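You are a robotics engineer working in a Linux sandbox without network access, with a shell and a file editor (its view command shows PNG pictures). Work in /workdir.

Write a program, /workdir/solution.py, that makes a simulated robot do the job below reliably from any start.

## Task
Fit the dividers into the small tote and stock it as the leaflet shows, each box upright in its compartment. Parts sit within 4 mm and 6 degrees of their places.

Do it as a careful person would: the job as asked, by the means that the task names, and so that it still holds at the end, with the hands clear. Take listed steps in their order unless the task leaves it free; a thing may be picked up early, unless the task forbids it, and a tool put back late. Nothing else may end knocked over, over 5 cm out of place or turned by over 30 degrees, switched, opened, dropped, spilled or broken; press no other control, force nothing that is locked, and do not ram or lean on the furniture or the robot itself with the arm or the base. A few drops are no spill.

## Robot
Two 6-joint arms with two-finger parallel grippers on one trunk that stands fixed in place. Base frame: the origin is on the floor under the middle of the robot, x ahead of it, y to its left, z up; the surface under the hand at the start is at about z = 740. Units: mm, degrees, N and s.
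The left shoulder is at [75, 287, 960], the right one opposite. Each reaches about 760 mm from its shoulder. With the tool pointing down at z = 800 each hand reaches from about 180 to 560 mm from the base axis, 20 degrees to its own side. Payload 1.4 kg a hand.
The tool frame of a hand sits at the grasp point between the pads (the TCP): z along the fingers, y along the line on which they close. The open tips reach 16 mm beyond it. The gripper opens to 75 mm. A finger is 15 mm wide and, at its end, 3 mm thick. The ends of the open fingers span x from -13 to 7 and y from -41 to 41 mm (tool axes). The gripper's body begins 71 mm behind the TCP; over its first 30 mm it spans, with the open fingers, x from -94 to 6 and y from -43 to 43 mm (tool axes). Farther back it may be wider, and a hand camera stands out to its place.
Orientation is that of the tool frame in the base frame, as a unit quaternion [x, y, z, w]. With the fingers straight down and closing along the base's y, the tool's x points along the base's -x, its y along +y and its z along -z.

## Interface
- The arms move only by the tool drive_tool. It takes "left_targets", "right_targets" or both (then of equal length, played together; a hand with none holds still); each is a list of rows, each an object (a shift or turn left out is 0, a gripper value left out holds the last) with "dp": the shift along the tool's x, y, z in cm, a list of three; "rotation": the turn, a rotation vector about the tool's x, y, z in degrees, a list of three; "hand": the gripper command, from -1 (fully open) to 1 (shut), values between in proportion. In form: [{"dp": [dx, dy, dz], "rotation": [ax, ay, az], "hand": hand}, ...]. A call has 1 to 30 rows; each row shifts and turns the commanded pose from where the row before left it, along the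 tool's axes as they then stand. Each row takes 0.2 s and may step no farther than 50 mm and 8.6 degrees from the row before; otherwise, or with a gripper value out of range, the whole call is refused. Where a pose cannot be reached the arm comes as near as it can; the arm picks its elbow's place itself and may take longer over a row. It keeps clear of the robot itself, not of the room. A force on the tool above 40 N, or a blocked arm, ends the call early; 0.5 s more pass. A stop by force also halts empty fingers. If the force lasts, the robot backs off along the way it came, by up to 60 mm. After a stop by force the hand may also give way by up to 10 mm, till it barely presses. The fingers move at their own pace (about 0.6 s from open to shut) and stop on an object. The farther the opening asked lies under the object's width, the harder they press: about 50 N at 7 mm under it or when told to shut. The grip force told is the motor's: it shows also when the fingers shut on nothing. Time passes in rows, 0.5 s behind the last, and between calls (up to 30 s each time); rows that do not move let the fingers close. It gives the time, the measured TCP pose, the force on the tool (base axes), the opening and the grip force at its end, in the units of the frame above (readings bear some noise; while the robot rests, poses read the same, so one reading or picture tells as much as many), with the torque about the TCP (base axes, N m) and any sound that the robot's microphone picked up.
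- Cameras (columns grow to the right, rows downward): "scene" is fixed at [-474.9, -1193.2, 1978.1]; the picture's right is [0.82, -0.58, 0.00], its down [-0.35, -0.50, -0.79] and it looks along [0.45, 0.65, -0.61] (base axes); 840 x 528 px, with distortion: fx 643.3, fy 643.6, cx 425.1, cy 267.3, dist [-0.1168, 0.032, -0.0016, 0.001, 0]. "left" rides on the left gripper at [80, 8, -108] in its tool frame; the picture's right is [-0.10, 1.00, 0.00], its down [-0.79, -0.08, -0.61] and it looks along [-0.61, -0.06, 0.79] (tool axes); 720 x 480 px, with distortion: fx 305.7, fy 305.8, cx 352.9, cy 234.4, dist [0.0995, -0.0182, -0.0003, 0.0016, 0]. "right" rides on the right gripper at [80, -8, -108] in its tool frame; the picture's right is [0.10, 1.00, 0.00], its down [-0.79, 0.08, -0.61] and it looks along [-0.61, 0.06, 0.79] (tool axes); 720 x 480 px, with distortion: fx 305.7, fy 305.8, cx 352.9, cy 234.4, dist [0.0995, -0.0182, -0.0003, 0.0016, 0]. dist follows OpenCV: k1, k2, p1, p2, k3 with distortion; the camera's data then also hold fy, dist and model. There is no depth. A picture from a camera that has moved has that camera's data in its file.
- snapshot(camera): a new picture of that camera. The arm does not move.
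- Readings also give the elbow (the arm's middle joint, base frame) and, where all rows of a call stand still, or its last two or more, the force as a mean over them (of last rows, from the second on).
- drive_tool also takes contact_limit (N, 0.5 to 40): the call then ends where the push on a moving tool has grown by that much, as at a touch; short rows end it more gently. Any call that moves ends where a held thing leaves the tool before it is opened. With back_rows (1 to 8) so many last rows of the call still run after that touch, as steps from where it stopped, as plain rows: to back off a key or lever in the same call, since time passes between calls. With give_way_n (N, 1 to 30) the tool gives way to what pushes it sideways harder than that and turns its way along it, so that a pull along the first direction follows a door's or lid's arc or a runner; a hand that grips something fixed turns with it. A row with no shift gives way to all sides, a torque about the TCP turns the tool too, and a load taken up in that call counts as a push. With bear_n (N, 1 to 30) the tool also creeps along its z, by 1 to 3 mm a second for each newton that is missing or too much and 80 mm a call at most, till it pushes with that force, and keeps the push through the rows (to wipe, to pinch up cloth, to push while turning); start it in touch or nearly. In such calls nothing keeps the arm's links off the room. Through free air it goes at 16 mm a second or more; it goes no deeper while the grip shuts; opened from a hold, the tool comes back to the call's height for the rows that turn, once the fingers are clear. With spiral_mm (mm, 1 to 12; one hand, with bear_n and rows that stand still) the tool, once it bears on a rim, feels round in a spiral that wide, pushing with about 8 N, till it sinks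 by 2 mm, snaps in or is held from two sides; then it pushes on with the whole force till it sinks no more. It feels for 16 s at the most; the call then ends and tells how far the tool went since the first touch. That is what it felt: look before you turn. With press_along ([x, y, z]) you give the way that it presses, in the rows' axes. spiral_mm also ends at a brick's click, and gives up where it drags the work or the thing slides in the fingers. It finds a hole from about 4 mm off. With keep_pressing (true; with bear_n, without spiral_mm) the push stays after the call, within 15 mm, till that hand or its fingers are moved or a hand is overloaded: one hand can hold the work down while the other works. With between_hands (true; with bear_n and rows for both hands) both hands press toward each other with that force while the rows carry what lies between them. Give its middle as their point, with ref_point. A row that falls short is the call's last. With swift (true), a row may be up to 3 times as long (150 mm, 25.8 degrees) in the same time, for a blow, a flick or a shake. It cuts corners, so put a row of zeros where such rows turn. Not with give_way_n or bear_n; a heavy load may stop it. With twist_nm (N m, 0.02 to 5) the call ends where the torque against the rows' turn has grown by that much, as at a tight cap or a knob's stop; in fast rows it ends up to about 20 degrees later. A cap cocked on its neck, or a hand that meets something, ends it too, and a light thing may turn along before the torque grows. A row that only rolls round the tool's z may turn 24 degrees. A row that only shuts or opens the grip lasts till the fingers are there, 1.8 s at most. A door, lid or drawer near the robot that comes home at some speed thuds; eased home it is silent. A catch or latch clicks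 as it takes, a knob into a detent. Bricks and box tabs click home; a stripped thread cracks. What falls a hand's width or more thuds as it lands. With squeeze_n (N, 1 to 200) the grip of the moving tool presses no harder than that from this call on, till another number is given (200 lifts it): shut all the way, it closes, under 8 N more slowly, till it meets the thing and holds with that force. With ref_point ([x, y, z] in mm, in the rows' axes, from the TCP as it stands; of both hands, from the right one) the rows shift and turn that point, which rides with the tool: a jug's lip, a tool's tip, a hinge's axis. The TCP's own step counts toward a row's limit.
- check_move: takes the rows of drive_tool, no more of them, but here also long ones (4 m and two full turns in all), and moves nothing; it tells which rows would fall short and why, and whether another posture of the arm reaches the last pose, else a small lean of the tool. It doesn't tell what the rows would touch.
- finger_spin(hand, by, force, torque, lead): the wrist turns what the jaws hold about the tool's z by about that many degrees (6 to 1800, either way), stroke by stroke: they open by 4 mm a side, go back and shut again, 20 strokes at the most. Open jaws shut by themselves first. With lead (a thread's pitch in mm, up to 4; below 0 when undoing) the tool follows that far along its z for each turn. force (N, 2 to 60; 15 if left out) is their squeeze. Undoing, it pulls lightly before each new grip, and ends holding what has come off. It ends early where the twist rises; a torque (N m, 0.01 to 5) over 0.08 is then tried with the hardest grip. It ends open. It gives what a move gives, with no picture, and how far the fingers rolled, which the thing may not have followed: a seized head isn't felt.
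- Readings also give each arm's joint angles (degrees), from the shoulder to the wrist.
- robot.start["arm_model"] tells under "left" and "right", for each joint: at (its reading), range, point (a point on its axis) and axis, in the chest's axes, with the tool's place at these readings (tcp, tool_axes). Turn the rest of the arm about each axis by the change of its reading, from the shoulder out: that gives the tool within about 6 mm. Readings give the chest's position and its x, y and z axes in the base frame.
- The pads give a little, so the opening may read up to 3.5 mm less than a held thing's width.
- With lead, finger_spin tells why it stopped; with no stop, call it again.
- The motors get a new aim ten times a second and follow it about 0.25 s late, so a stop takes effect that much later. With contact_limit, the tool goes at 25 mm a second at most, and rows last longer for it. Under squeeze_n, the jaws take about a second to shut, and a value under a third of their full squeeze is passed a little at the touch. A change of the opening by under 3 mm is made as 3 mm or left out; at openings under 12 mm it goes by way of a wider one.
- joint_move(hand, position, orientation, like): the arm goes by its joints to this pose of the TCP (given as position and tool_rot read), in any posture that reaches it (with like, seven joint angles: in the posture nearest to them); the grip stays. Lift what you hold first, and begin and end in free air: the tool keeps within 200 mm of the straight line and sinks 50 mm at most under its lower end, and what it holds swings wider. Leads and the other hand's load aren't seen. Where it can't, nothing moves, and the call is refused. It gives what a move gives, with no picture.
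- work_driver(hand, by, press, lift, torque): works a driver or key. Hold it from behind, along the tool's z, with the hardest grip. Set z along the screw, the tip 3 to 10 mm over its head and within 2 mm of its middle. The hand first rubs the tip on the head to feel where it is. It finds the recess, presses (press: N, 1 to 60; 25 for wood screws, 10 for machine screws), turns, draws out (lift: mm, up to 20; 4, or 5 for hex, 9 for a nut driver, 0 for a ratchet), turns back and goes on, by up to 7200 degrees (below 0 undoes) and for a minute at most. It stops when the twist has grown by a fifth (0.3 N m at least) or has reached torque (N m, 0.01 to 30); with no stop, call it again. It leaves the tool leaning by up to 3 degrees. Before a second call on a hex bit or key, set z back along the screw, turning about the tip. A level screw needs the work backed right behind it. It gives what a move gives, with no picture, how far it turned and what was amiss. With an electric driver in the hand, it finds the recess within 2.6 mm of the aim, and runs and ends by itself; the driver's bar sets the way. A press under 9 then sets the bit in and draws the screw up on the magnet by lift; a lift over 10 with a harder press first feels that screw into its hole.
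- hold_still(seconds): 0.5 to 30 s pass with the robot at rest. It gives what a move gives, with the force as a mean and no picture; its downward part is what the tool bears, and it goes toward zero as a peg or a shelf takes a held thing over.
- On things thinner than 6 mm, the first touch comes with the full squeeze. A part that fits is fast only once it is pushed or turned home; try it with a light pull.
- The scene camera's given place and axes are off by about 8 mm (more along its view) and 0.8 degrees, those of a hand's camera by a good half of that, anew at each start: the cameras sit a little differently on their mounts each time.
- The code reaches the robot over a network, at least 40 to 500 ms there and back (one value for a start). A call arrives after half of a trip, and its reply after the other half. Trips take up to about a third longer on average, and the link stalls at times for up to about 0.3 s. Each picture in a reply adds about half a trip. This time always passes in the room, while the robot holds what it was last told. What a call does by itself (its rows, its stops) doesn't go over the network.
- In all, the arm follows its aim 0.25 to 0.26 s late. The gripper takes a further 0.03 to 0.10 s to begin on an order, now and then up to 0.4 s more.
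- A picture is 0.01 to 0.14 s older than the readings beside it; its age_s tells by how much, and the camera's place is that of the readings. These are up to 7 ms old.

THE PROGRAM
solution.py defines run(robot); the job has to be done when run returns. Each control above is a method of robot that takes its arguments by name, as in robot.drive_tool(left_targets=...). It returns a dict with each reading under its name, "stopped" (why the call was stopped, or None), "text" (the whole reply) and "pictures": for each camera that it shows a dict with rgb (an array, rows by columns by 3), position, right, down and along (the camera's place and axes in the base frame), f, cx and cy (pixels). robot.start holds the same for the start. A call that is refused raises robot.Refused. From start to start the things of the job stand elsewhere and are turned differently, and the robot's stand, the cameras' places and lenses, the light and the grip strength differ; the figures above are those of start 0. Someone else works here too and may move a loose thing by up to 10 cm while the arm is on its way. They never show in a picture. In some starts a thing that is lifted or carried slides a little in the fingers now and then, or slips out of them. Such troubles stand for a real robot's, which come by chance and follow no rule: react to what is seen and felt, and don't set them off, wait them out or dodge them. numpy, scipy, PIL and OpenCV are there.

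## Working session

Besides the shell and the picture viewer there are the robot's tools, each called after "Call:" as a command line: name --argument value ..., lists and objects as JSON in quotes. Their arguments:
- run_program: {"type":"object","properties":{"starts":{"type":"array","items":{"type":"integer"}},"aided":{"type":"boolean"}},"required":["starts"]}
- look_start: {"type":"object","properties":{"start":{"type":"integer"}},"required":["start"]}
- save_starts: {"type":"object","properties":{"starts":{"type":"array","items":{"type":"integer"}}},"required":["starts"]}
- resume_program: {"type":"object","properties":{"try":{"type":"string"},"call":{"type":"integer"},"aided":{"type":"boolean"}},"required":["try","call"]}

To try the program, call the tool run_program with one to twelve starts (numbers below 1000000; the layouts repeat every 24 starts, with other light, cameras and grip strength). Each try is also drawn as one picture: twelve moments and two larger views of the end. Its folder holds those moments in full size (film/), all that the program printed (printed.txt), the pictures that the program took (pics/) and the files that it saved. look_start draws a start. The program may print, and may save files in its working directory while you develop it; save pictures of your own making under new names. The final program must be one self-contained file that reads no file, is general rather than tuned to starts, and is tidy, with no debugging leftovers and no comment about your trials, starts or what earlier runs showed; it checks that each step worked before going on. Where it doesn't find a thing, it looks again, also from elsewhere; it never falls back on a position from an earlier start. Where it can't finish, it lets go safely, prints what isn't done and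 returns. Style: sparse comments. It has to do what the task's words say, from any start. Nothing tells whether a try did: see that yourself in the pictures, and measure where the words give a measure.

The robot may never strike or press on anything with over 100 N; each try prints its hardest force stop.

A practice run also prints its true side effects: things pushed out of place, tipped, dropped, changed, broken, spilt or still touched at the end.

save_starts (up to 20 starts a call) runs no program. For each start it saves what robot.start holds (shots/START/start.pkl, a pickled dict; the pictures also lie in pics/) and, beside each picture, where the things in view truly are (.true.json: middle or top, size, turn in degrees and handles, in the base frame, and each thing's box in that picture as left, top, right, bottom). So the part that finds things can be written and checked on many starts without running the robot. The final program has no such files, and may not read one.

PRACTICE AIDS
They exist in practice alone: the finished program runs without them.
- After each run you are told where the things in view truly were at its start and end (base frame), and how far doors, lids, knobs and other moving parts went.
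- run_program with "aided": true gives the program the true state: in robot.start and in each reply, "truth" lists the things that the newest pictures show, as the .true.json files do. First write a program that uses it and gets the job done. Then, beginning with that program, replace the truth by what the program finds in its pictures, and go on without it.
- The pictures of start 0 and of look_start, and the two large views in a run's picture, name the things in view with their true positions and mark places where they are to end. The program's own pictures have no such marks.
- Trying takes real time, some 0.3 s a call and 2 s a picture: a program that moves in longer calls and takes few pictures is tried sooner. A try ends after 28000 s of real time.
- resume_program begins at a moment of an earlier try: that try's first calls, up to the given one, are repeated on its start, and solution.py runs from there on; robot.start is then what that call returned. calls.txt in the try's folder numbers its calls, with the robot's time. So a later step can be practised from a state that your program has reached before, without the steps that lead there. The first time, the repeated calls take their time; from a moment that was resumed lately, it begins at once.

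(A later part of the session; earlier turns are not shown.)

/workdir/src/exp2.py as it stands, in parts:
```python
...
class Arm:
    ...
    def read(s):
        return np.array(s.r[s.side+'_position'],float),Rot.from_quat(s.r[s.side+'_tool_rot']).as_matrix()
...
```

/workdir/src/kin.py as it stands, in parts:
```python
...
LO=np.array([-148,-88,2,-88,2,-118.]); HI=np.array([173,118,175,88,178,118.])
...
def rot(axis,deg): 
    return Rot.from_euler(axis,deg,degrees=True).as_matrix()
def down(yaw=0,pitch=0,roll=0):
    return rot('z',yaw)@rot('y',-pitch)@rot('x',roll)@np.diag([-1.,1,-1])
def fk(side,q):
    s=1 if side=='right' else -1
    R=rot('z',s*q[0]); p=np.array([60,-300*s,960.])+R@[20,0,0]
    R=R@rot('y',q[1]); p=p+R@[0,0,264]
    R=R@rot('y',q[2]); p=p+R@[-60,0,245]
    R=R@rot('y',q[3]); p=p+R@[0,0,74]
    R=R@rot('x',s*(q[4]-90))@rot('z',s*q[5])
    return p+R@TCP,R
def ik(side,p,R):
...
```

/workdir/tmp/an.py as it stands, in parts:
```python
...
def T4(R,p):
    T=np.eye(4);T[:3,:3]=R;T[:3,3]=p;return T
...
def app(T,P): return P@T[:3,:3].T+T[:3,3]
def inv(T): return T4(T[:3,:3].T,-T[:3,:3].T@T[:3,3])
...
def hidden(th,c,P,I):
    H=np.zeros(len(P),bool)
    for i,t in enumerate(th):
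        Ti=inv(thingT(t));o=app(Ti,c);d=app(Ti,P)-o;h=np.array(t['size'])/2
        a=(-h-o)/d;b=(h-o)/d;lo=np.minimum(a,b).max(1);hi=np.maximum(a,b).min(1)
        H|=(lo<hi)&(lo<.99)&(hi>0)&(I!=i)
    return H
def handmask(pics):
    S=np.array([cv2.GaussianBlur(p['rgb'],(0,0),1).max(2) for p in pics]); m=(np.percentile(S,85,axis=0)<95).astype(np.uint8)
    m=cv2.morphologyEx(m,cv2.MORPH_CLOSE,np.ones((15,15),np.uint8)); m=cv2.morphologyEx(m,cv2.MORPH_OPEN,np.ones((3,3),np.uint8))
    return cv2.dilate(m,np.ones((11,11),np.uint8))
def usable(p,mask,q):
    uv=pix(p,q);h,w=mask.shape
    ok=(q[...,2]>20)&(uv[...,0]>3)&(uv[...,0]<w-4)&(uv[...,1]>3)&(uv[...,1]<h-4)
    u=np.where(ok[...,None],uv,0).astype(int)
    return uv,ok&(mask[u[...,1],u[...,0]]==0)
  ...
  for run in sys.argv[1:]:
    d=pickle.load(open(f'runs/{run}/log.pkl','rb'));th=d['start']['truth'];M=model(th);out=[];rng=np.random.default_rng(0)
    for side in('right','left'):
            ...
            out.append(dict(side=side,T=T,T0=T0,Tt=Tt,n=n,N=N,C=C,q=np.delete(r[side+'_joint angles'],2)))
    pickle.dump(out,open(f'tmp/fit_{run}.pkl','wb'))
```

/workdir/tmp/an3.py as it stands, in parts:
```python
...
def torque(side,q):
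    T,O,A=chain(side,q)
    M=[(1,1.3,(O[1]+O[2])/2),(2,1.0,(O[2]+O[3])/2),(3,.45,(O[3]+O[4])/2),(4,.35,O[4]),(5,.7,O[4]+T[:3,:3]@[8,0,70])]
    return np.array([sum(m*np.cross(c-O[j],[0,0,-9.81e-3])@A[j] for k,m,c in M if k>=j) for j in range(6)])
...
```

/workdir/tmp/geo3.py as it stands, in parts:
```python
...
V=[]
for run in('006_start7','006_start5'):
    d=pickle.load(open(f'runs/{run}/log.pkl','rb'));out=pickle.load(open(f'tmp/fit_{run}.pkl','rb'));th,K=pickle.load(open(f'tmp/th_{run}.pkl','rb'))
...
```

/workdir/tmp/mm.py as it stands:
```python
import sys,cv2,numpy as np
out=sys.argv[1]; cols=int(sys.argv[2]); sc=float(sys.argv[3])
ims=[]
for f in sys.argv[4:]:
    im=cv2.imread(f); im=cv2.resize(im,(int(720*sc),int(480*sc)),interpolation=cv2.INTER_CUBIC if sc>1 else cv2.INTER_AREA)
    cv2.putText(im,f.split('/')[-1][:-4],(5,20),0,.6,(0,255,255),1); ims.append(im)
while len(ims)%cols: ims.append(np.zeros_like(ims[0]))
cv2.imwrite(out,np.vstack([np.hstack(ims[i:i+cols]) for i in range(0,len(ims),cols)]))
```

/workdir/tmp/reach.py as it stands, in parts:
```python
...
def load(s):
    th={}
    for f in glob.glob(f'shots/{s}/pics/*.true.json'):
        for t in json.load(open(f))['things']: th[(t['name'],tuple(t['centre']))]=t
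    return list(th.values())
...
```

View /workdir/start0/pics/000_scene.png

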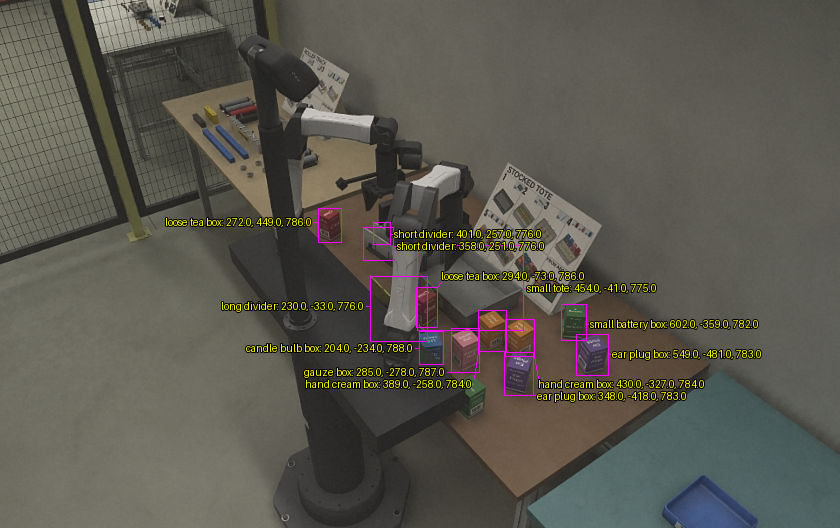

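View /workdir/start0/pics/000_right.png

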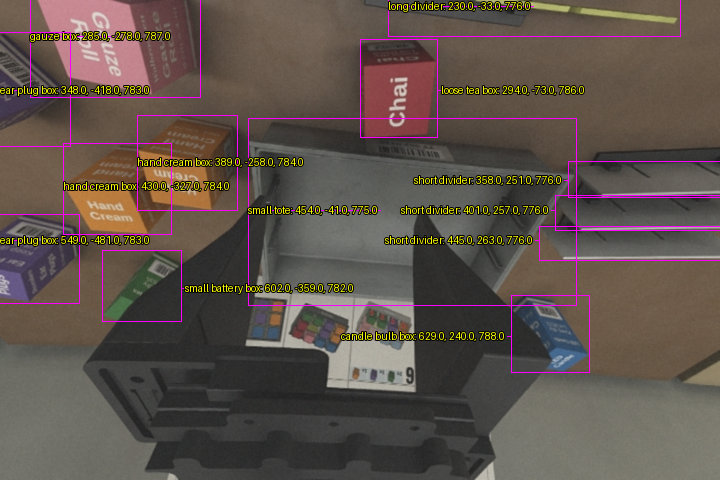

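```bash
cd /workdir; ls runs/006_start12/pics | head -80 | tr '\n' ' '; python tmp/mm.py tmp/a.png 3 0.75 $(ls runs/006_start12/pics/*.png | awk 'NR%8==4')
```

```text
000_left.json 000_left.png 000_right.json 000_right.png 000_scene.json 000_scene.png 004_scene.json 004_scene.png 006_right.json 006_right.png 009_right.json 009_right.png 011_right.json 011_right.png 014_right.json 014_right.png 016_right.json 016_right.png 020_right.json 020_right.png 023_right.json 023_right.png 026_right.json 026_right.png 028_right.json 028_right.png 031_right.json 031_right.png 033_right.json 033_right.png 036_right.json 036_right.png 039_right.json 039_right.png 043_right.json 043_right.png 045_right.json 045_right.png 048_right.json 048_right.png 050_right.json 050_right.png 052_right.json 052_right.png 055_right.json 055_right.png 058_right.json 058_right.png 062_right.json 062_right.png 064_right.json 064_right.png 067_right.json 067_right.png 069_right.json 069_right.png 072_right.json 072_right.png 074_right.json 074_right.png 078_right.json 078_right.png 081_right.json 081_right.png 084_right.json 084_right.png 086_right.json 086_right.png 089_right.json 089_right.png 091_right.json 091_right.png 093_right.json 093_right.png 097_right.json 097_right.png 100_right.json 100_right.png 103_right.json 103_right.png 
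```

View /workdir/tmp/a.png

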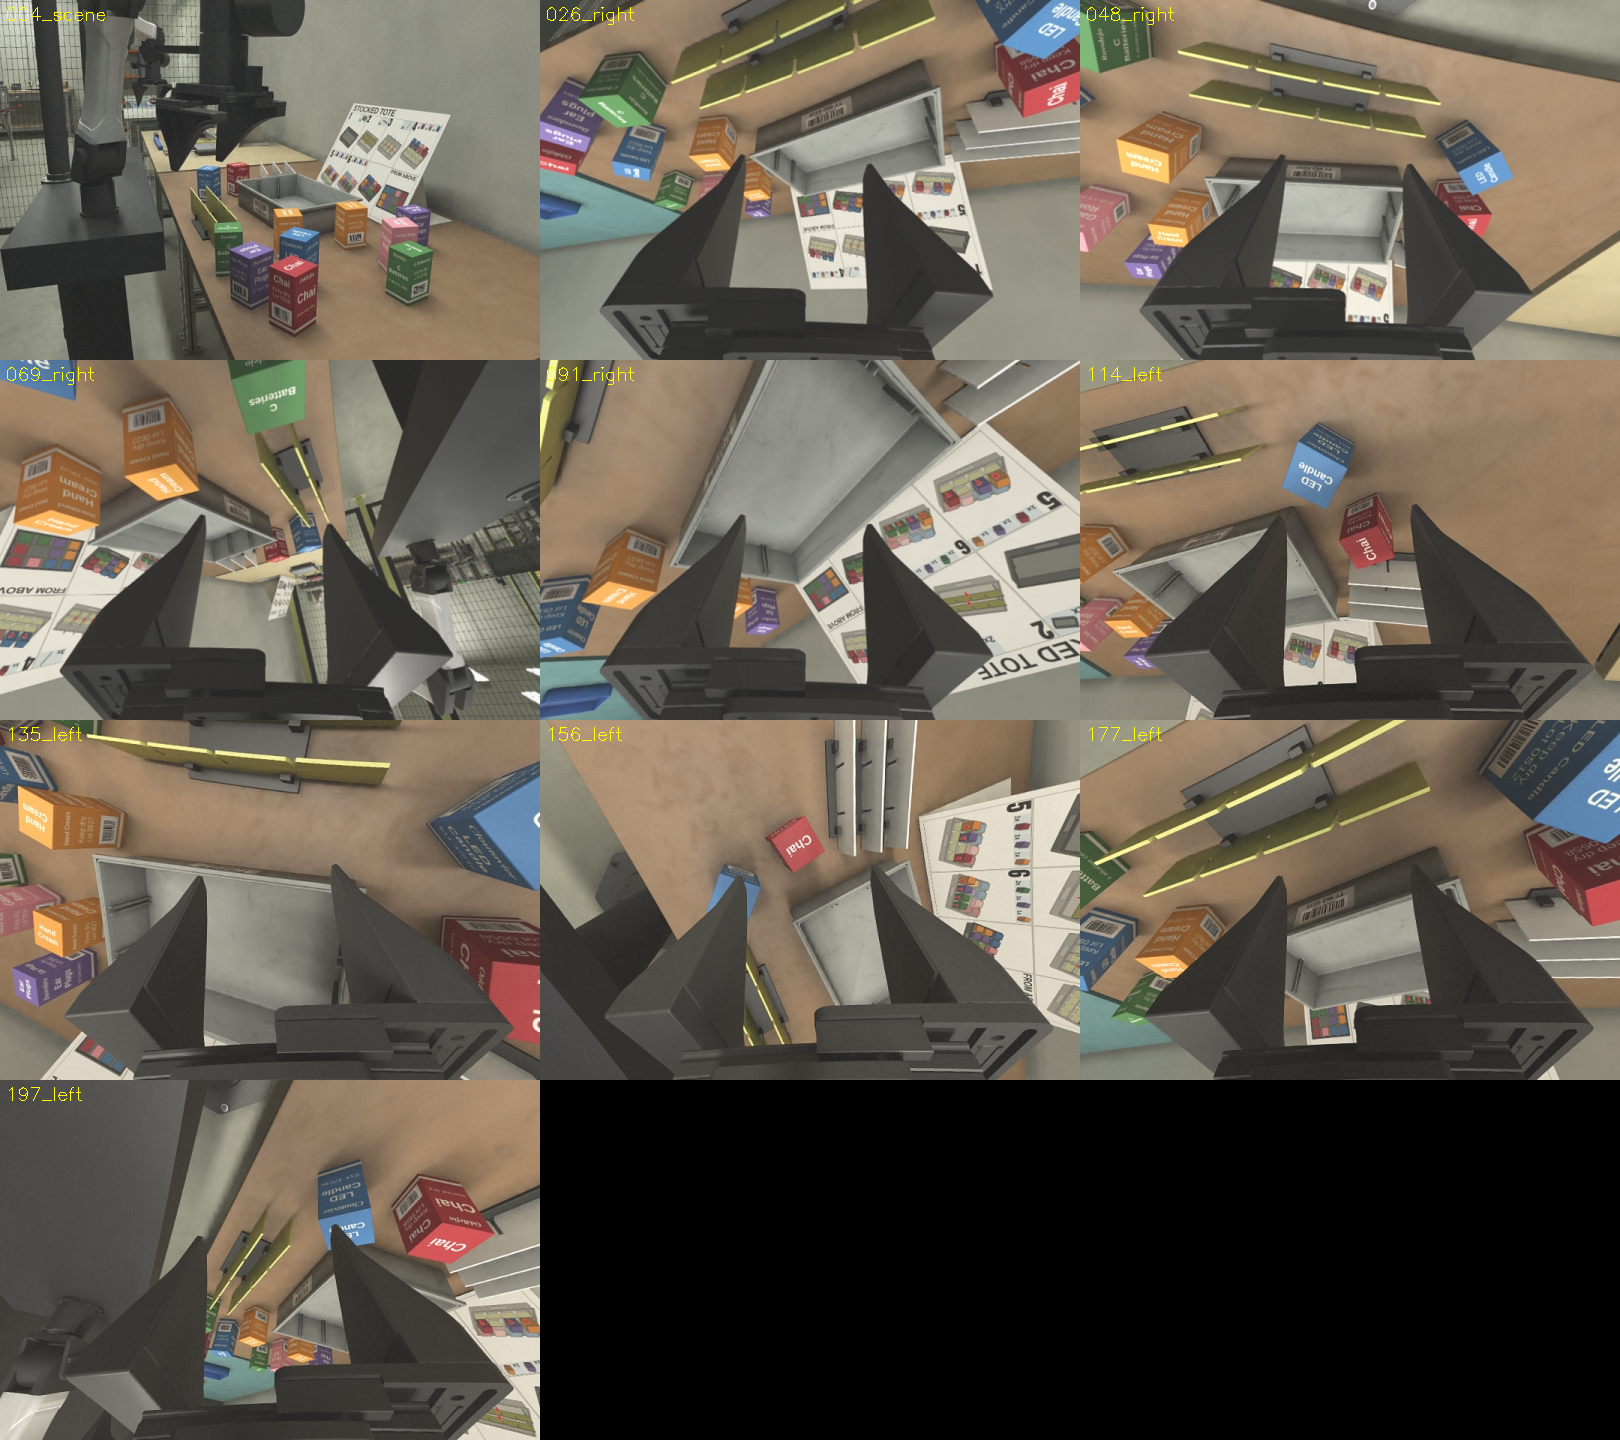

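```bash
cd /workdir; cat tmp/reach.py; cat > tmp/reach2.py <<'E'
import sys; sys.path.insert(0,'src')
from kin import *
import json,glob
def lay(s):
    th={}
    for f in glob.glob(f'shots/{s}/pics/*.true.json'):
        for t in json.load(open(f))['things']: th[(t['name'],tuple(t['centre']))]=t
    return list(th.values())
def mg(q):
    if q is None: return -99
    return min((q-LO).min(),(HI-q).min(),q[2]-20)
def opts(side,c,yaw,L,zs,roll=0):
    out=set()
    for flip in (0,180):
        for p in range(-30,81,10):
            for off in range(-int(L/2-10)//10*10+10,int(L/2-5),10):
                R=down(yaw+flip,p,roll);d=rot('z',yaw+flip)[:,0]
                if min(mg(ik(side,np.r_[c[:2],z]+d*off,R)) for z in zs)>4: out.add((p,off))
    return out
for s in range(24):
    th=lay(s);T=[t for t in th if t['name']=='small tote'][0];ty=(T['yaw']-90+45)%90-45;Rt=rot('z',ty);line=[]
    for nm,L,slots,yw in(('long divider',292,[(-32.8,0),(32.8,0)],ty+90),('short divider',192,[(0,-74.25),(0,0),(0,74.25)],ty)):
        D=sorted([t for t in th if t['name']==nm],key=lambda t:t['centre'][0])
        for t in D[-1:]:
            o=[(abs(p)+abs(f)*.5,sd[0],p,f) for sd in('left','right') for p,f in opts(sd,t['centre'],t['yaw'],L,(795,830))]
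            line.append(f"{nm[0]}pick{min(o)[1:] if o else None}")
        for sl in slots:
            c=np.array(T['centre'])+Rt@[*sl,0]
            o=[(abs(p)+abs(f)*.5,sd[0],p,f) for sd in(('left','right') if L>200 else ('left',)) for p,f in opts(sd,c,yw,L,(795,870))]
            line.append(f"{min(o)[1:] if o else None}")
    print(s,*line)
E
python tmp/reach2.py
```

```text
import sys; sys.path.insert(0,'src')
from kin import *
import json,glob,pickle
d=pickle.load(open('runs/005_start7/log.pkl','rb'))
for l in d['log'][::6]:
    r=l['r'];side=l['side']; q=np.delete(r[side+'_joint angles'],2); p,R=fk(side,q)
    print((p-r[side+'_position']).round(1),(ik(side,np.array(r[side+'_position']),Rot.from_quat(r[side+'_tool_rot']).as_matrix())-q).round(1))
def load(s):
    th={}
    for f in glob.glob(f'shots/{s}/pics/*.true.json'):
        for t in json.load(open(f))['things']: th[(t['name'],tuple(t['centre']))]=t
    return list(th.values())
def ok(side,p,R,zs=(0,40,80)): return min(margin(ik(side,p+[0,0,z],R)) for z in zs)>4
for s in range(24):
    th=load(s); T=[t for t in th if t['name']=='small tote'][0]; ty=T['yaw']%180-90; c=np.array(T['centre']); Rt=rot('z',ty)
    out=f"{s} tote {c[:2]} {ty}: "
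    for k,xo in enumerate((33,-33)):
        best=[]
        for L in [t for t in th if t['name']=='long divider']:
          ly=L['yaw']%180-90; b=None
          for side in('right','left'):
            for h in (90,-90):
                for pit in range(-60,61,10):
                    for off in (0,-37,37,-100,100):
                        p1=np.array([*L['centre'][:2],795])+rot('z',ly)@[0,off,0]
                        p2=np.array([*c[:2],793])+Rt@[xo,off,0]
                        if ok(side,p1,down(ly+h,pit)) and ok(side,p2,down(ty+h,pit)):
                            cost=abs(pit)+abs(off)*.3
                            if b is None or cost<b[0]: b=(cost,side[0],h,pit,off)
          best.append(b[1:] if b else None)
        out+=f' L{k}{best}'
    print(out)
0 lpick('l', 0, 0) ('r', 0, 0) ('r', -10, 0) spick('l', 0, 0) ('l', 30, -10) ('l', 10, -20) ('l', 0, -10)
1 lpick('l', 0, 0) ('l', -10, 0) ('l', -20, 0) spick('l', 50, 60) ('l', 30, 0) ('l', 20, 0) ('l', 10, 0)
2 lpick('l', 0, 0) ('l', 0, 0) ('l', -20, 0) spick('l', -10, -70) ('l', 20, 0) ('l', 10, -10) ('l', 10, 0)
3 lpick('l', 0, 0) ('r', 0, 0) ('r', 0, 0) spick('l', 0, 0) ('l', -30, 30) ('l', 20, -10) ('l', 0, -10)
4 lpick('l', 0, 0) ('l', 0, -10) ('l', 20, 0) spick('l', 0, 0) ('l', 30, 0) ('l', 10, 0) ('l', 0, 0)
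5 lpick('l', 0, 0) ('l', 0, 0) ('l', 10, 0) spick('l', 0, 0) ('l', 10, -20) ('l', 0, -10) ('l', 0, 0)
6 lpick('l', 0, 0) ('r', 0, 0) ('r', 0, 10) spick('l', 0, 0) ('l', 50, 0) ('l', 30, -10) ('l', 20, 0)
7 lpick('r', 0, 0) ('r', 0, 0) ('r', 0, 0) spick('l', 0, 0) ('l', 60, 0) ('l', 30, -20) ('l', 20, 0)
8 lpick('l', 0, 0) ('l', 30, 0) ('l', -20, 60) spick('l', 0, 0) ('l', 50, 0) ('l', 30, 0) ('l', 20, 0)
9 lpick('l', 0, 0) ('r', 0, 0) ('r', 0, 0) spick('l', 60, 0) ('l', 70, 0) ('l', 40, -10) ('l', 20, -20)
10 lpick('l', 0, 0) ('l', 0, 0) ('l', 0, 0) spick('l', 0, 0) ('l', 10, -10) ('l', 0, -10) ('l', 0, 0)
11 lpick('l', 0, 0) ('r', 0, 0) ('r', -20, 0) spick('l', 0, 0) ('l', 70, 0) ('l', 40, -10) ('l', 20, -10)
12 lpick('r', 0, 0) ('r', 0, 0) ('l', 50, -20) spick('r', 70, -80) ('l', 80, 0) ('l', 50, 0) ('l', 30, 0)
13 lpick('l', 0, 0) ('r', 0, 10) ('r', -30, 50) spick('l', 70, 0) ('l', 50, -10) ('l', 40, 0) ('l', 20, -20)
14 lpick('l', 0, 0) ('r', 0, 0) ('r', 0, 0) spick('l', 0, 0) ('l', 60, 0) ('l', 40, 0) ('l', 20, 0)
15 lpick('l', 0, 0) ('l', 0, 0) ('r', 10, 0) spick('l', 0, 0) ('l', 20, -10) ('l', 10, 0) ('l', 0, 0)
16 lpick('l', 0, 0) ('l', 0, 0) ('l', 0, 0) spick('l', 0, 0) ('l', 0, -20) ('l', 0, 0) ('l', 0, 0)
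17 lpick('l', 0, 0) ('l', 0, -10) ('l', -10, 0) spick('l', 0, 0) ('l', 20, -20) ('l', 10, -10) ('l', 0, -20)
18 lpick('l', 0, 0) ('l', 10, 0) ('l', -20, 0) spick('l', 0, 0) ('l', 30, 0) ('l', 20, 0) ('l', 10, 0)
19 lpick('l', 0, 0) ('l', 0, -10) ('l', -10, 0) spick('l', 0, 0) ('l', 20, -20) ('l', 10, -10) ('l', 0, -20)
20 lpick('l', 0, 0) ('l', 0, 0) ('l', 0, 0) spick('l', 0, 0) ('l', 10, 0) ('l', 0, 0) ('l', 0, 0)
21 lpick('l', 0, 0) ('l', 0, 0) ('l', 10, 0) spick('l', 0, 0) ('l', 10, -20) ('l', 0, -10) ('l', 0, 0)
22 lpick('l', 0, 0) ('l', 0, 0) ('r', 10, 0) spick('l', 0, 0) ('l', 20, -10) ('l', 10, 0) ('l', 0, 0)
23 lpick('l', 0, 0) ('l', 0, 0) ('l', 0, 0) spick('l', 0, 0) ('l', 10, 0) ('l', 0, 0) ('l', 0, 0)
```

```bash
cd /workdir; cat > tmp/col.py <<'E'
import json,glob,cv2,numpy as np
import matplotlib
E
cat > tmp/col.py <<'E'
import json,glob,cv2,numpy as np
H={}
for s in range(24):
    for cam in('left','right'):
        f=glob.glob(f'shots/{s}/pics/*{cam}.png')[0]
        im=cv2.imread(f)[...,::-1].astype(np.float32)/255
        hsv=cv2.cvtColor(cv2.GaussianBlur(im,(0,0),1),cv2.COLOR_RGB2HSV)
        m=(hsv[...,2]>.25)
        h=np.histogram2d(((hsv[...,0][m]+60)%360),hsv[...,1][m],bins=[360,200],range=[[0,360],[0,1]])[0]
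        H[s,cam]=h
A=sum(np.minimum(h,8) for h in H.values())
im=np.log1p(A.T[::-1]);im=(im/im.max()*255).astype(np.uint8);im=cv2.applyColorMap(cv2.resize(im,(1440,600),interpolation=0),cv2.COLORMAP_INFERNO)
for a in range(0,360,20): cv2.putText(im,str(a-60),(a*4,12),0,.4,(255,255,255)); cv2.line(im,(a*4,14),(a*4,600),(70,70,70))
for a in range(1,10): cv2.putText(im,str(a/10),(0,600-a*60),0,.4,(255,255,255)); cv2.line(im,(0,600-a*60),(1440,600-a*60),(70,70,70))
cv2.imwrite('tmp/a.png',im)
E
python tmp/col.py; python tmp/mm.py tmp/b.png 6 0.37 $(for s in $(seq 0 23); do ls shots/$s/pics/*right.png; done)
```

```text
(no output)
```

View /workdir/tmp/a.png

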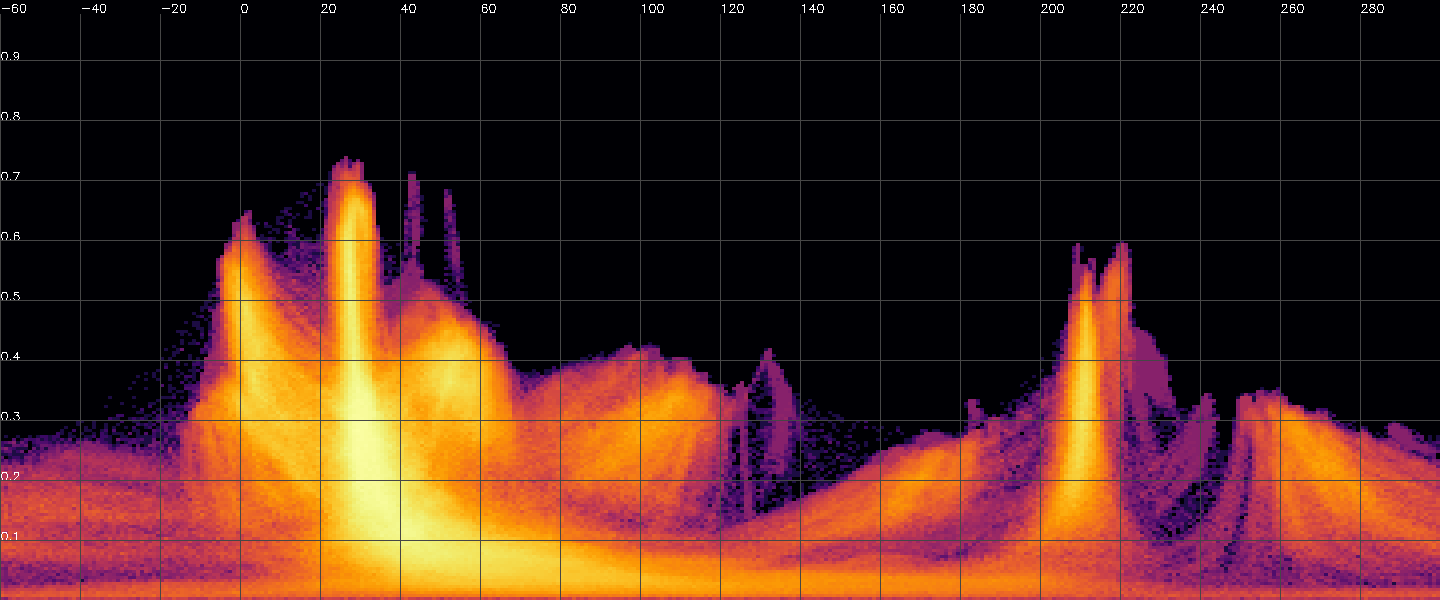

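View /workdir/tmp/b.png

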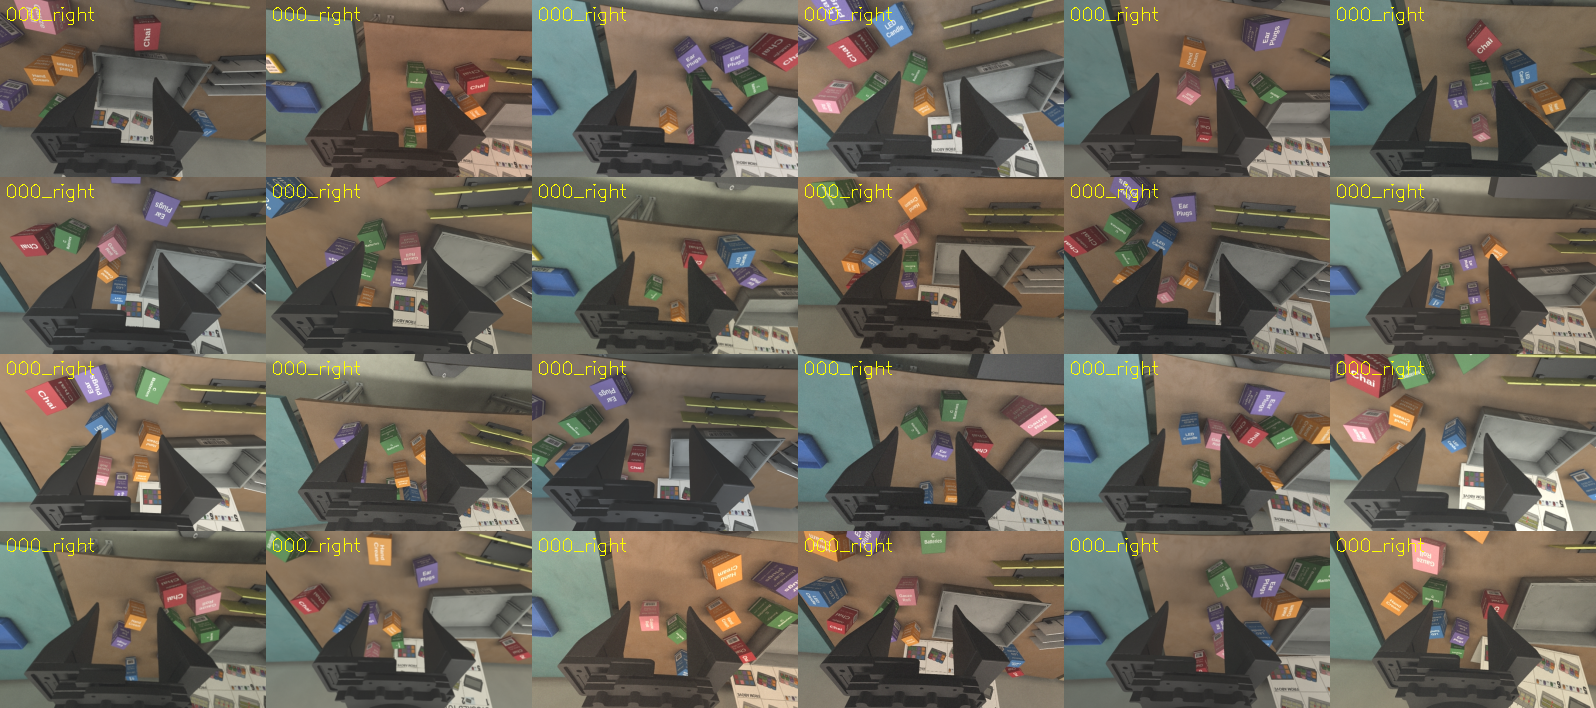

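```bash
mkdir -p /workdir/mod && cd /workdir/mod && cat > a_geom.py <<'E'
"""Fits the dividers into the small tote and stocks it as the leaflet shows.

Units are mm and degrees. Poses are 4x4 matrices; a twist is (shift, rotation vector).
One Kalman filter holds the errors of both arms and the poses of all things; each
picture of a hand camera corrects it by fitting the things' edges.
"""
import itertools

import cv2
import numpy as np
from scipy.spatial.transform import Rotation

RNG = np.random.default_rng(0)
X, Y, Z = np.eye(3)


# ---------------------------------------------------------------- geometry

def norm(v):
    return np.linalg.norm(v, axis=-1)


def skew(v):
    return np.cross(np.eye(3), np.asarray(v, float)[..., None, :])


def pose(position=(0, 0, 0), rotation=np.eye(3)):
    T = np.zeros(np.broadcast_shapes(np.shape(position)[:-1], np.shape(rotation)[:-2]) + (4, 4))
    T[..., :3, :3], T[..., :3, 3], T[..., 3, 3] = rotation, position, 1
    return T


def shift(x=0, y=0, z=0):
    return pose(np.stack(np.broadcast_arrays(x, y, z), -1))


def turn(axis, angle):
    a, K = np.radians(angle)[..., None, None], skew(axis)
    return pose(rotation=np.eye(3) + np.sin(a) * K + (1 - np.cos(a)) * K @ K)


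def from_twist(v):
    v = np.asarray(v, float)
    return pose(v[..., :3], Rotation.from_rotvec(v[..., 3:], degrees=True).as_matrix())


def to_twist(T):
    return np.concatenate([T[..., :3, 3], Rotation.from_matrix(T[..., :3, :3]).as_rotvec(degrees=True)], -1)


def inverse(T):
    R = np.swapaxes(T[..., :3, :3], -1, -2)
    return pose(-(R @ T[..., :3, 3:])[..., 0], R)


def apply(T, points):
    return points @ np.swapaxes(T[..., :3, :3], -1, -2) + T[..., None, :3, 3]


def adjoint(T):
    R = T[:3, :3]
    return np.block([[R, np.radians(skew(T[:3, 3]) @ R)], [np.zeros((3, 3)), R]])


def heading(T):
    return np.degrees(np.arctan2(T[..., 1, 0], T[..., 0, 0]))


def wrap(angle, period):
    return (angle + period / 2) % period - period / 2


def grid(*axes):
    return np.array(list(itertools.product(*axes)), float)


def spread(a, b, step):
    """Points along the line from a to b, clear of its ends."""
    a, b = np.asarray(a, float), np.asarray(b, float)
    n = max(1, round(norm(b - a) / step))
    return a + (np.arange(n)[:, None] + 0.5) / n * (b - a)


E
cat > b_kin.py <<'E'
# ---------------------------------------------------------------- the arms' build

LOW = np.array([-148, -88, 22, -88, 2, -118.0])
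HIGH = np.array([173, 118, 175, 88, 178, 118.0])
TCP = shift(44, 0, 166.3)
FRICTION = np.array([0.3, 0.7, 0.45, 0.3, 0.32, 0.36])
AXES = np.array([Z, Y, Y, Y, X, Z])
MASSES = [(1.3, (0, 0, 132)), (1.0, (-30, 0, 122)), (0.45, (0, 0, 37)), (0.35, (0, 0, 0)), (0.7, (8, 0, 70))]


def joint_axes(sign):
    return AXES * np.array([sign, 1, 1, 1, sign, sign])[:, None]


def link_frames(sign, q):
    """The frames behind each joint; sign is 1 for the right arm and -1 for the left."""
    steps = [(60, -300 * sign, 960), (20, 0, 0), (0, 0, 264), (-60, 0, 245), (0, 0, 74), (0, 0, 0)]
    q = q - np.array([0, 0, 0, 0, 90, 0])
    T, frames = np.eye(4), []
    for j, axis in enumerate(joint_axes(sign)):
        T = T @ pose(steps[j]) @ turn(axis, q[..., j])
        frames.append(T)
    return np.stack(frames, -3)


def forward(sign, q):
    return link_frames(sign, q)[..., 5, :, :] @ TCP


def solve_joints(sign, T):
    """Joint angles for a tool pose, elbow up; NaN out of reach."""
    wrist = (T @ inverse(TCP))[..., :3, 3] - [60, -300 * sign, 960]
    swing = np.degrees(np.arctan2(wrist[..., 1], wrist[..., 0]))
    M = turn(Z, -swing) @ T
    lean = np.arctan2(M[..., 0, 2], M[..., 2, 2]) % (2 * np.pi)
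    out = norm(wrist[..., :2]) - 20 - 74 * np.sin(lean)
    up = wrist[..., 2] - 74 * np.cos(lean)
    upper, fore = 264, np.hypot(60, 245)
    cos = (out ** 2 + up ** 2 - upper ** 2 - fore ** 2) / (2 * upper * fore)
    bend = np.arccos(np.where(abs(cos) < 1, cos, np.nan))
    shoulder = np.arctan2(out, up) - np.arctan2(fore * np.sin(bend), upper + fore * np.cos(bend))
    elbow = bend + np.arctan2(60, 245)
    return np.degrees(np.stack([
        sign * np.radians(swing), shoulder, elbow, lean - shoulder - elbow,
        np.pi / 2 - sign * np.arcsin(np.clip(M[..., 1, 2], -1, 1)),
        sign * np.arctan2(M[..., 1, 0], M[..., 1, 1])], -1))


def joint_margin(q):
    return np.nan_to_num(np.minimum(q - LOW, HIGH - q).min(-1), nan=-99)


def joint_twists(sign, frames):
    """The twist of the tool for one degree of each joint, as columns."""
    axes = (frames[:, :3, :3] @ joint_axes(sign)[..., None])[..., 0]
    return np.hstack([np.radians(np.cross(frames[:, :3, 3], axes)), axes]).T


def gravity_torques(sign, q):
    frames = link_frames(sign, q)
    axes = (frames[..., :3, :3] @ joint_axes(sign)[..., None])[..., 0]
    torques = np.zeros(np.shape(q))
    for link, (mass, middle) in enumerate(MASSES, 1):
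        levers = apply(frames[..., link, :, :], np.array([middle])) - frames[..., :link + 1, :3, 3]
        torques[..., :link + 1] += (np.cross(levers, -9.81e-3 * mass * Z) * axes[..., :link + 1, :]).sum(-1)
    return torques


def pointing(yaw, pitch):
    """Tool orientation: straight down, then tipped by pitch toward yaw."""
    return turn(Z, yaw) @ turn(Y, 180 - np.asarray(pitch, float))


E
cd /workdir && cat > tmp/t1.py <<'E'
exec(open('mod/a_geom.py').read()+open('mod/b_kin.py').read())
import sys; sys.path[:0]=['src','tmp']
import kin,an3
q=np.array([30,20,80,50,70,20.])
for sd,s in(('right',1),('left',-1)):
    T=forward(s,q);print(T[:3,3]-kin.fk(sd,q)[0],solve_joints(s,T),solve_joints(s,np.array([T,T]))[1],gravity_torques(s,q)-an3.torque(sd,q))
print(pointing(30,20)[:3,:3]-kin.down(30,20), skew([1,2,3])@[0,1,0],np.cross([1,2,3],[0,1,0]))
J=joint_twists(1,link_frames(1,q));T=forward(1,q)
print(adjoint(inverse(T))@J[:,1],to_twist(inverse(T)@forward(1,q+[0,.01,0,0,0,0]))*100)
E
python tmp/t1.py; cat tmp/leaf.py | head -40
```

```text
[0. 0. 0.] [30. 20. 80. 50. 70. 20.] [30. 20. 80. 50. 70. 20.] [ 0. -0. -0.  0.  0. -0.]
[ 0. -0.  0.] [30. 20. 80. 50. 70. 20.] [30. 20. 80. 50. 70. 20.] [ 0. -0. -0.  0.  0. -0.]
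[[-0. -0.  0.]
 [-0.  0.  0.]
 [-0.  0. -0.]] [-3.  0.  1.] [-3  0  1]
[ 1.95 -3.17  6.35  0.32  0.88  0.34] [ 1.95 -3.17  6.35  0.32  0.88  0.34]
import pickle,numpy as np,cv2,json,glob
ims=[]
for s in range(24):
    d=pickle.load(open(f'shots/{s}/start.pkl','rb'))
    p=d['pictures']['scene']
    T=None
    for f in glob.glob(f'shots/{s}/pics/*.true.json'):
        for t in json.load(open(f))['things']:
            if t['name']=='small tote': T=t
    c=np.array(T['centre'])
    u,v=np.meshgrid(np.linspace(300,-300,400),np.linspace(380,-60,290))
    P=np.stack([c[0]+140+v*0.6,c[1]+u,750+v*0.8],-1).reshape(-1,3)
    R=np.array([p['right'],p['down'],p['along']])
    q=(P-p['position'])@R.T
    uv,_=cv2.projectPoints(q,np.zeros(3),np.zeros(3),np.array([[p['f'],0,p['cx']],[0,p['fy'],p['cy']],[0,0,1]]),p['dist'])
    uv=uv.reshape(290,400,2).astype(np.float32)
    im=cv2.remap(p['rgb'],uv[...,0],uv[...,1],cv2.INTER_CUBIC)
    cv2.putText(im,str(s),(5,20),0,.7,(255,255,0),2)
    ims.append(im)
m=np.vstack([np.hstack(ims[i:i+4]) for i in range(0,24,4)])
cv2.imwrite('tmp/a.png',m[:,:,::-1])
```

```bash
cd /workdir && cat > tmp/leaf2.py <<'E'
import sys; sys.path.insert(0,'tmp')
from an import *
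from scipy.optimize import minimize
ims=[]
for run in ('006_start5','006_start7','006_start12'):
    d=pickle.load(open(f'runs/{run}/log.pkl','rb'));out=pickle.load(open(f'tmp/fit_{run}.pkl','rb'));th=d['start']['truth']
    S=[l for side in('right','left') for l in d['log'] if l['kind']=='snap' and l['cam']==side]
    masks={s:handmask([l['pic'] for l in S if l['cam']==s]) for s in('right','left')}
    c=np.array([t for t in th if t['name']=='small tote'][0]['centre'])
    V=[(l,o) for l,o in zip(S,out) if o['n']>.8*o['N'] and o['N']>150]
    G=[cv2.GaussianBlur(l['pic']['rgb'].astype(np.float32),(0,0),.8) for l,o in V]
    def rect(x,u,v):
        T=T4(rot('z',x[1])@rot('y',-x[2]),[x[0],c[1],740]);P=app(T,np.stack([v,u,0*u],-1));R=[]
        for (l,o),g in zip(V,G):
            q=app(inv(o['T']),P);uv,ok=usable(l['pic'],masks[l['cam']],q);ok&=~hidden(th,o['T'][:3,3],P.reshape(-1,3),np.full(u.size,-1)).reshape(u.shape) if u.size>1e4 else True
            uv=uv.astype(np.float32);r=cv2.remap(g,uv[...,0],uv[...,1],1);r[~ok]=np.nan;R.append(r)
        return np.array(R)
    u,v=np.meshgrid(np.arange(150,-150,-6.),np.arange(220,70,-6.))
    def f(x):
        R=rect(x,u,v)[...,1];return np.nanmean(abs(R-np.nanmedian(R,0)))
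    import warnings;warnings.simplefilter('ignore')
    b=min(((f([c[0]+a,y,l]),c[0]+a,y,l) for a in range(130,230,10) for y in(-8,-4,0,4,8) for l in(45,50,55,60)))
    x=minimize(f,b[1:],method='Nelder-Mead',options=dict(xatol=.05,fatol=1e-3,initial_simplex=np.array(b[1:])+np.vstack([np.zeros(3),np.diag([5,2,2])]))).x
    print(run,c,x)
    u,v=np.meshgrid(np.arange(350,-350,-1.),np.arange(360,-40,-1.))
    im=np.nan_to_num(np.nanmedian(rect(x,u,v),0)).astype(np.uint8)
    for a in range(-350,350,50):
        cv2.putText(im,str(a),(350-a,10),0,.35,(255,0,0));cv2.line(im,(350-a,10),(350-a,20),(255,0,0))
    for a in range(0,360,50): cv2.putText(im,str(a),(0,360-a),0,.35,(255,0,0));cv2.line(im,(20,360-a),(30,360-a),(255,0,0))
    cv2.imwrite(f'tmp/lf_{run}.png',im[...,::-1])
    ims.append(im)
cv2.imwrite('tmp/a.png',np.vstack(ims)[...,::-1])
E
python tmp/leaf2.py
```

```text
006_start5 [455.  41. 775.] [652.76  -1.96  60.31]
006_start7 [ 447. -132.  775.] [628.6    3.57  60.32]
006_start12 [535. -99. 775.] [703.05   2.83  60.54]
```

View /workdir/tmp/a.png

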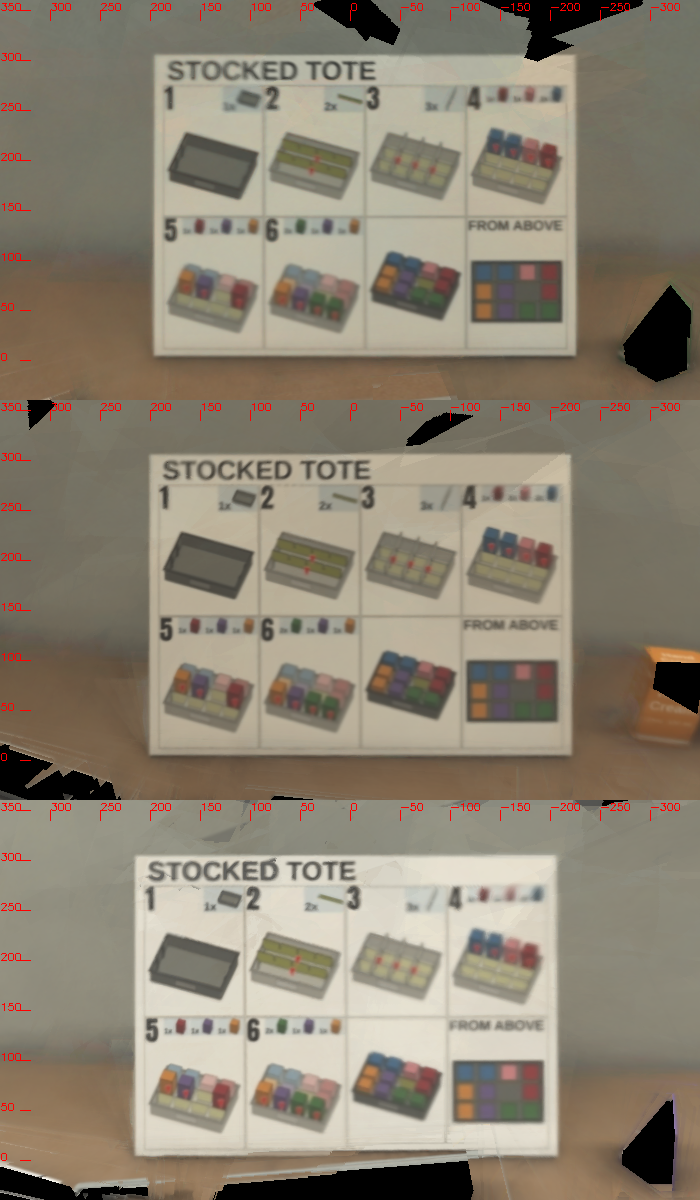

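```bash
cd /workdir && cat > tmp/t2.py <<'E'
exec(open('mod/a_geom.py').read()+open('mod/b_kin.py').read())
import pickle
np.set_printoptions(precision=3,suppress=True,linewidth=200)
d=pickle.load(open('runs/006_start5/log.pkl','rb'))
S=[l for l in d['log'] if l['kind']=='snap' and l['cam']=='right']
print({k:v for k,v in S[3]['pic'].items() if k!='rgb'}); print(S[3]['r'])
V=[]
for l in S:
    p=l['pic'];r=l['r'];C=pose(p['position'],np.array([p['right'],p['down'],p['along']]).T)
    T=pose(r['right_position'],Rotation.from_quat(r['right_tool_rot']).as_matrix());V.append(to_twist(inverse(T)@C))
V=np.array(V);print(V.mean(0),V.std(0));M=from_twist(V.mean(0))
print(np.array([to_twist(inverse(M)@from_twist(v)) for v in V])[:14])
print(d['start']['arm_model']['right'] if 'arm_model' in d['start'] else d['start'].keys())
E
python tmp/t2.py
```

```text
{'position': array([ 229.8, -329.7, 1086. ]), 'right': array([-0.971,  0.224,  0.079]), 'down': array([0.217, 0.706, 0.673]), 'along': array([ 0.095,  0.671, -0.735]), 'f': 305.7, 'cx': 352.9, 'cy': 234.4, 'fy': 305.8, 'dist': array([ 0.1  , -0.018, -0.   ,  0.002,  0.   ]), 'model': 'radial', 'age_s': 0.025}
{'stopped': None, 'time': 19.9, 'left_position': [199.8, 559.8, 996.0], 'left_tool_rot': [-0.502, 0.865, -0.001, -0.005], 'left_contact_force': [1.1, 0.5, -0.4], 'left_torque': [0.03, -0.02, 0.02], 'left_opening': 75.0, 'left_finger_force': 0.0, 'left_joint angles': [-61.4, 15.4, 0.0, 83.5, 81.6, 90.2, -1.2], 'left_elbow': [102.9, 379.1, 1215.2], 'right_position': [241.8, -241.0, 987.1], 'right_tool_rot': [-0.582, 0.811, 0.058, 0.006], 'right_contact_force': [0.3, 0.2, 1.3], 'right_torque': [-0.05, -0.04, -0.02], 'right_opening': 75.0, 'right_finger_force': 0.1, 'right_joint angles': [22.2, -10.7, 0.0, 112.1, 79.4, 83.4, -49.2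], 'right_elbow': [32.9, -310.9, 1218.8], "right joints allow a turn about the tool's z of": [180.0, -70.0], 'chest position': [0.1, -0.1, 959.8], 'chest axes': [[1.0, 0.0, 0.0], [0.0, 1.0, 0.0], [0.0, 0.0, 1.0]]}
[  79.916   -7.937 -106.765  -30.485  -27.763   81.119] [0.316 0.307 0.248 0.072 0.091 0.059]
[[ 0.07  -0.19  -0.006  0.034  0.086  0.024]
 [-0.34  -0.13   0.251 -0.105  0.033 -0.065]
 [ 0.248 -0.24   0.102  0.014  0.066 -0.04 ]
 [-0.114 -0.168  0.205  0.112 -0.005  0.072]
 [ 0.19  -0.062  0.306  0.041  0.011 -0.039]
 [ 0.428  0.271 -0.018  0.049  0.041  0.052]
 [ 0.354  0.086  0.187  0.058  0.063 -0.103]
 [-0.28  -0.127  0.095 -0.036 -0.039 -0.061]
 [ 0.055 -0.364 -0.348  0.1   -0.096  0.057]
 [ 0.033  0.781  0.15   0.007  0.101  0.095]
 [ 0.321  0.173 -0.005 -0.08  -0.026 -0.018]
 [-0.151 -0.018 -0.125  0.074  0.04   0.017]
 [ 0.009  0.189  0.665  0.046 -0.052 -0.016]
 [ 0.126  0.142 -0.821 -0.35  -0.031 -0.051]]
{'at': [-37.21, 4.37, 0.0, 101.56, 73.58, 90.6, -37.1], 'range': [[-148.0, 173.0], [-88.0, 118.0], [0.0, 0.0], [2.0, 175.0], [-88.0, 88.0], [2.0, 178.0], [-118.0, 118.0]], 'point': [[60.0, -300.0, -40.9], [75.9, -312.1, 0.0], [75.9, -312.1, 0.0], [92.0, -324.2, 263.2], [292.7, -476.7, 253.7], [324.6, -501.0, 180.0], [293.2, -477.6, 144.4]], 'axis': [[0.0, 0.0, 1.0], [0.6048, 0.7964, 0.0], [0.0, 0.0, 0.0], [0.6048, 0.7964, 0.0], [0.6048, 0.7964, 0.0], [-0.7963, 0.6048, -0.0086], [0.0005, -0.0135, -0.9999]], 'slides': [False, False, False, False, False, False, False], 'tcp': [249.3, -479.3, 13.4], 'tool_axes': [[-1.0, 0.002, -0.0005], [0.002, 0.9999, -0.0135], [0.0005, -0.0135, -0.9999]]}
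```

```bash
cd /workdir && cat > tmp/col2.py <<'E'
import json,glob,cv2,numpy as np,pickle
np.set_printoptions(precision=2,suppress=True,linewidth=200)
A=np.zeros((300,400));ims=[];tabs=[]
for s in range(24):
    d=pickle.load(open(f'shots/{s}/start.pkl','rb'))
    for cam in('left','right'):
        p=d['pictures'][cam];im=cv2.GaussianBlur(p['rgb'].astype(np.float32),(0,0),1)
        R=np.array([p['right'],p['down'],p['along']]);g=np.array([(x,y,740) for x in range(220,700,8) for y in range(-550,550,8)],float)
        q=(g-p['position'])@R.T;q=q[q[:,2]>50];uv=(q[:,:2]/q[:,2:]*p['f']+[p['cx'],p['cy']]).astype(int)
        uv=uv[(uv[:,0]>=0)&(uv[:,0]<720)&(uv[:,1]>=0)&(uv[:,1]<200)];c=im[uv[:,1],uv[:,0]]
        L=np.log(c[:,[0,2]]/c[:,[1]]);m=(L[:,0]>.05)&(L[:,0]<.45)&(L[:,1]<-.05)&(L[:,1]>-.45)
        t=np.median(c[m],0);dark=np.percentile(im[400:,250:450].reshape(-1,3),10,axis=0)
        tabs.append(np.r_[t,np.log(t[[0,2]]/t[1]),dark,m.mean()])
        n=im/t*[150,120,100];L=np.log(n[...,[0,2]]/n[...,[1]]);k=(n.max(2)>75)&(np.abs(cv2.Laplacian(im,-1)).sum(2)<8)
        h=np.histogram2d(L[k][:,1],L[k][:,0],bins=[300,400],range=[[-1.5,1],[-1.5,1.5]])[0];A+=np.minimum(h,5)
tabs=np.array(tabs);print(tabs.mean(0),tabs.min(0),tabs.max(0),sep='\n');print(tabs[:12])
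im=np.log1p(A[::-1]);im=(im/im.max()*255).astype(np.uint8);im=cv2.applyColorMap(cv2.resize(im,(1200,900),interpolation=0),cv2.COLORMAP_INFERNO)
for a in np.arange(-1.5,1.5,.25): x=int((a+1.5)*400);cv2.putText(im,str(a),(x,12),0,.4,(255,255,255)); cv2.line(im,(x,14),(x,900),(70,70,70))
for a in np.arange(-1.5,1,.25): y=int(900-(a+1.5)*360);cv2.putText(im,str(a),(0,y),0,.4,(255,255,255)); cv2.line(im,(0,y),(1200,y),(70,70,70))
cv2.imwrite('tmp/a.png',im)
E
python tmp/col2.py
```

```text
[124.57 104.91  85.28   0.17  -0.21  45.31  44.77  43.76   0.69]
[97.39 78.93 62.25  0.06 -0.28 35.25 32.79 31.23  0.06]
[158.59 131.74 106.21   0.29  -0.13  57.45  56.48  55.04   0.98]
[[113.69  93.44  76.4    0.2   -0.2   48.23  45.33  43.15   0.86]
 [ 98.02  83.44  69.39   0.16  -0.18  44.49  44.4   44.18   0.59]
 [152.33 126.89 102.76   0.18  -0.21  57.45  55.39  53.52   0.75]
 [134.46 100.25  77.83   0.29  -0.25  49.89  42.21  38.28   0.89]
 [146.93 126.47 105.41   0.15  -0.18  40.47  42.1   42.6    0.74]
 [135.67 113.04  94.07   0.18  -0.18  45.88  46.05  46.47   0.61]
 [113.55  96.19  81.81   0.17  -0.16  47.55  46.1   45.66   0.68]
 [114.39  99.59  84.39   0.14  -0.17  52.38  52.33  51.48   0.52]
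 [124.75 108.67  90.3    0.14  -0.19  48.54  49.82  49.58   0.64]
 [119.13  96.96  78.4    0.21  -0.21  46.33  44.09  42.38   0.79]
 [121.43  98.97  76.21   0.2   -0.26  44.73  42.18  39.41   0.83]
 [111.09  96.71  78.04   0.14  -0.21  38.62  40.23  40.08   0.72]]
```

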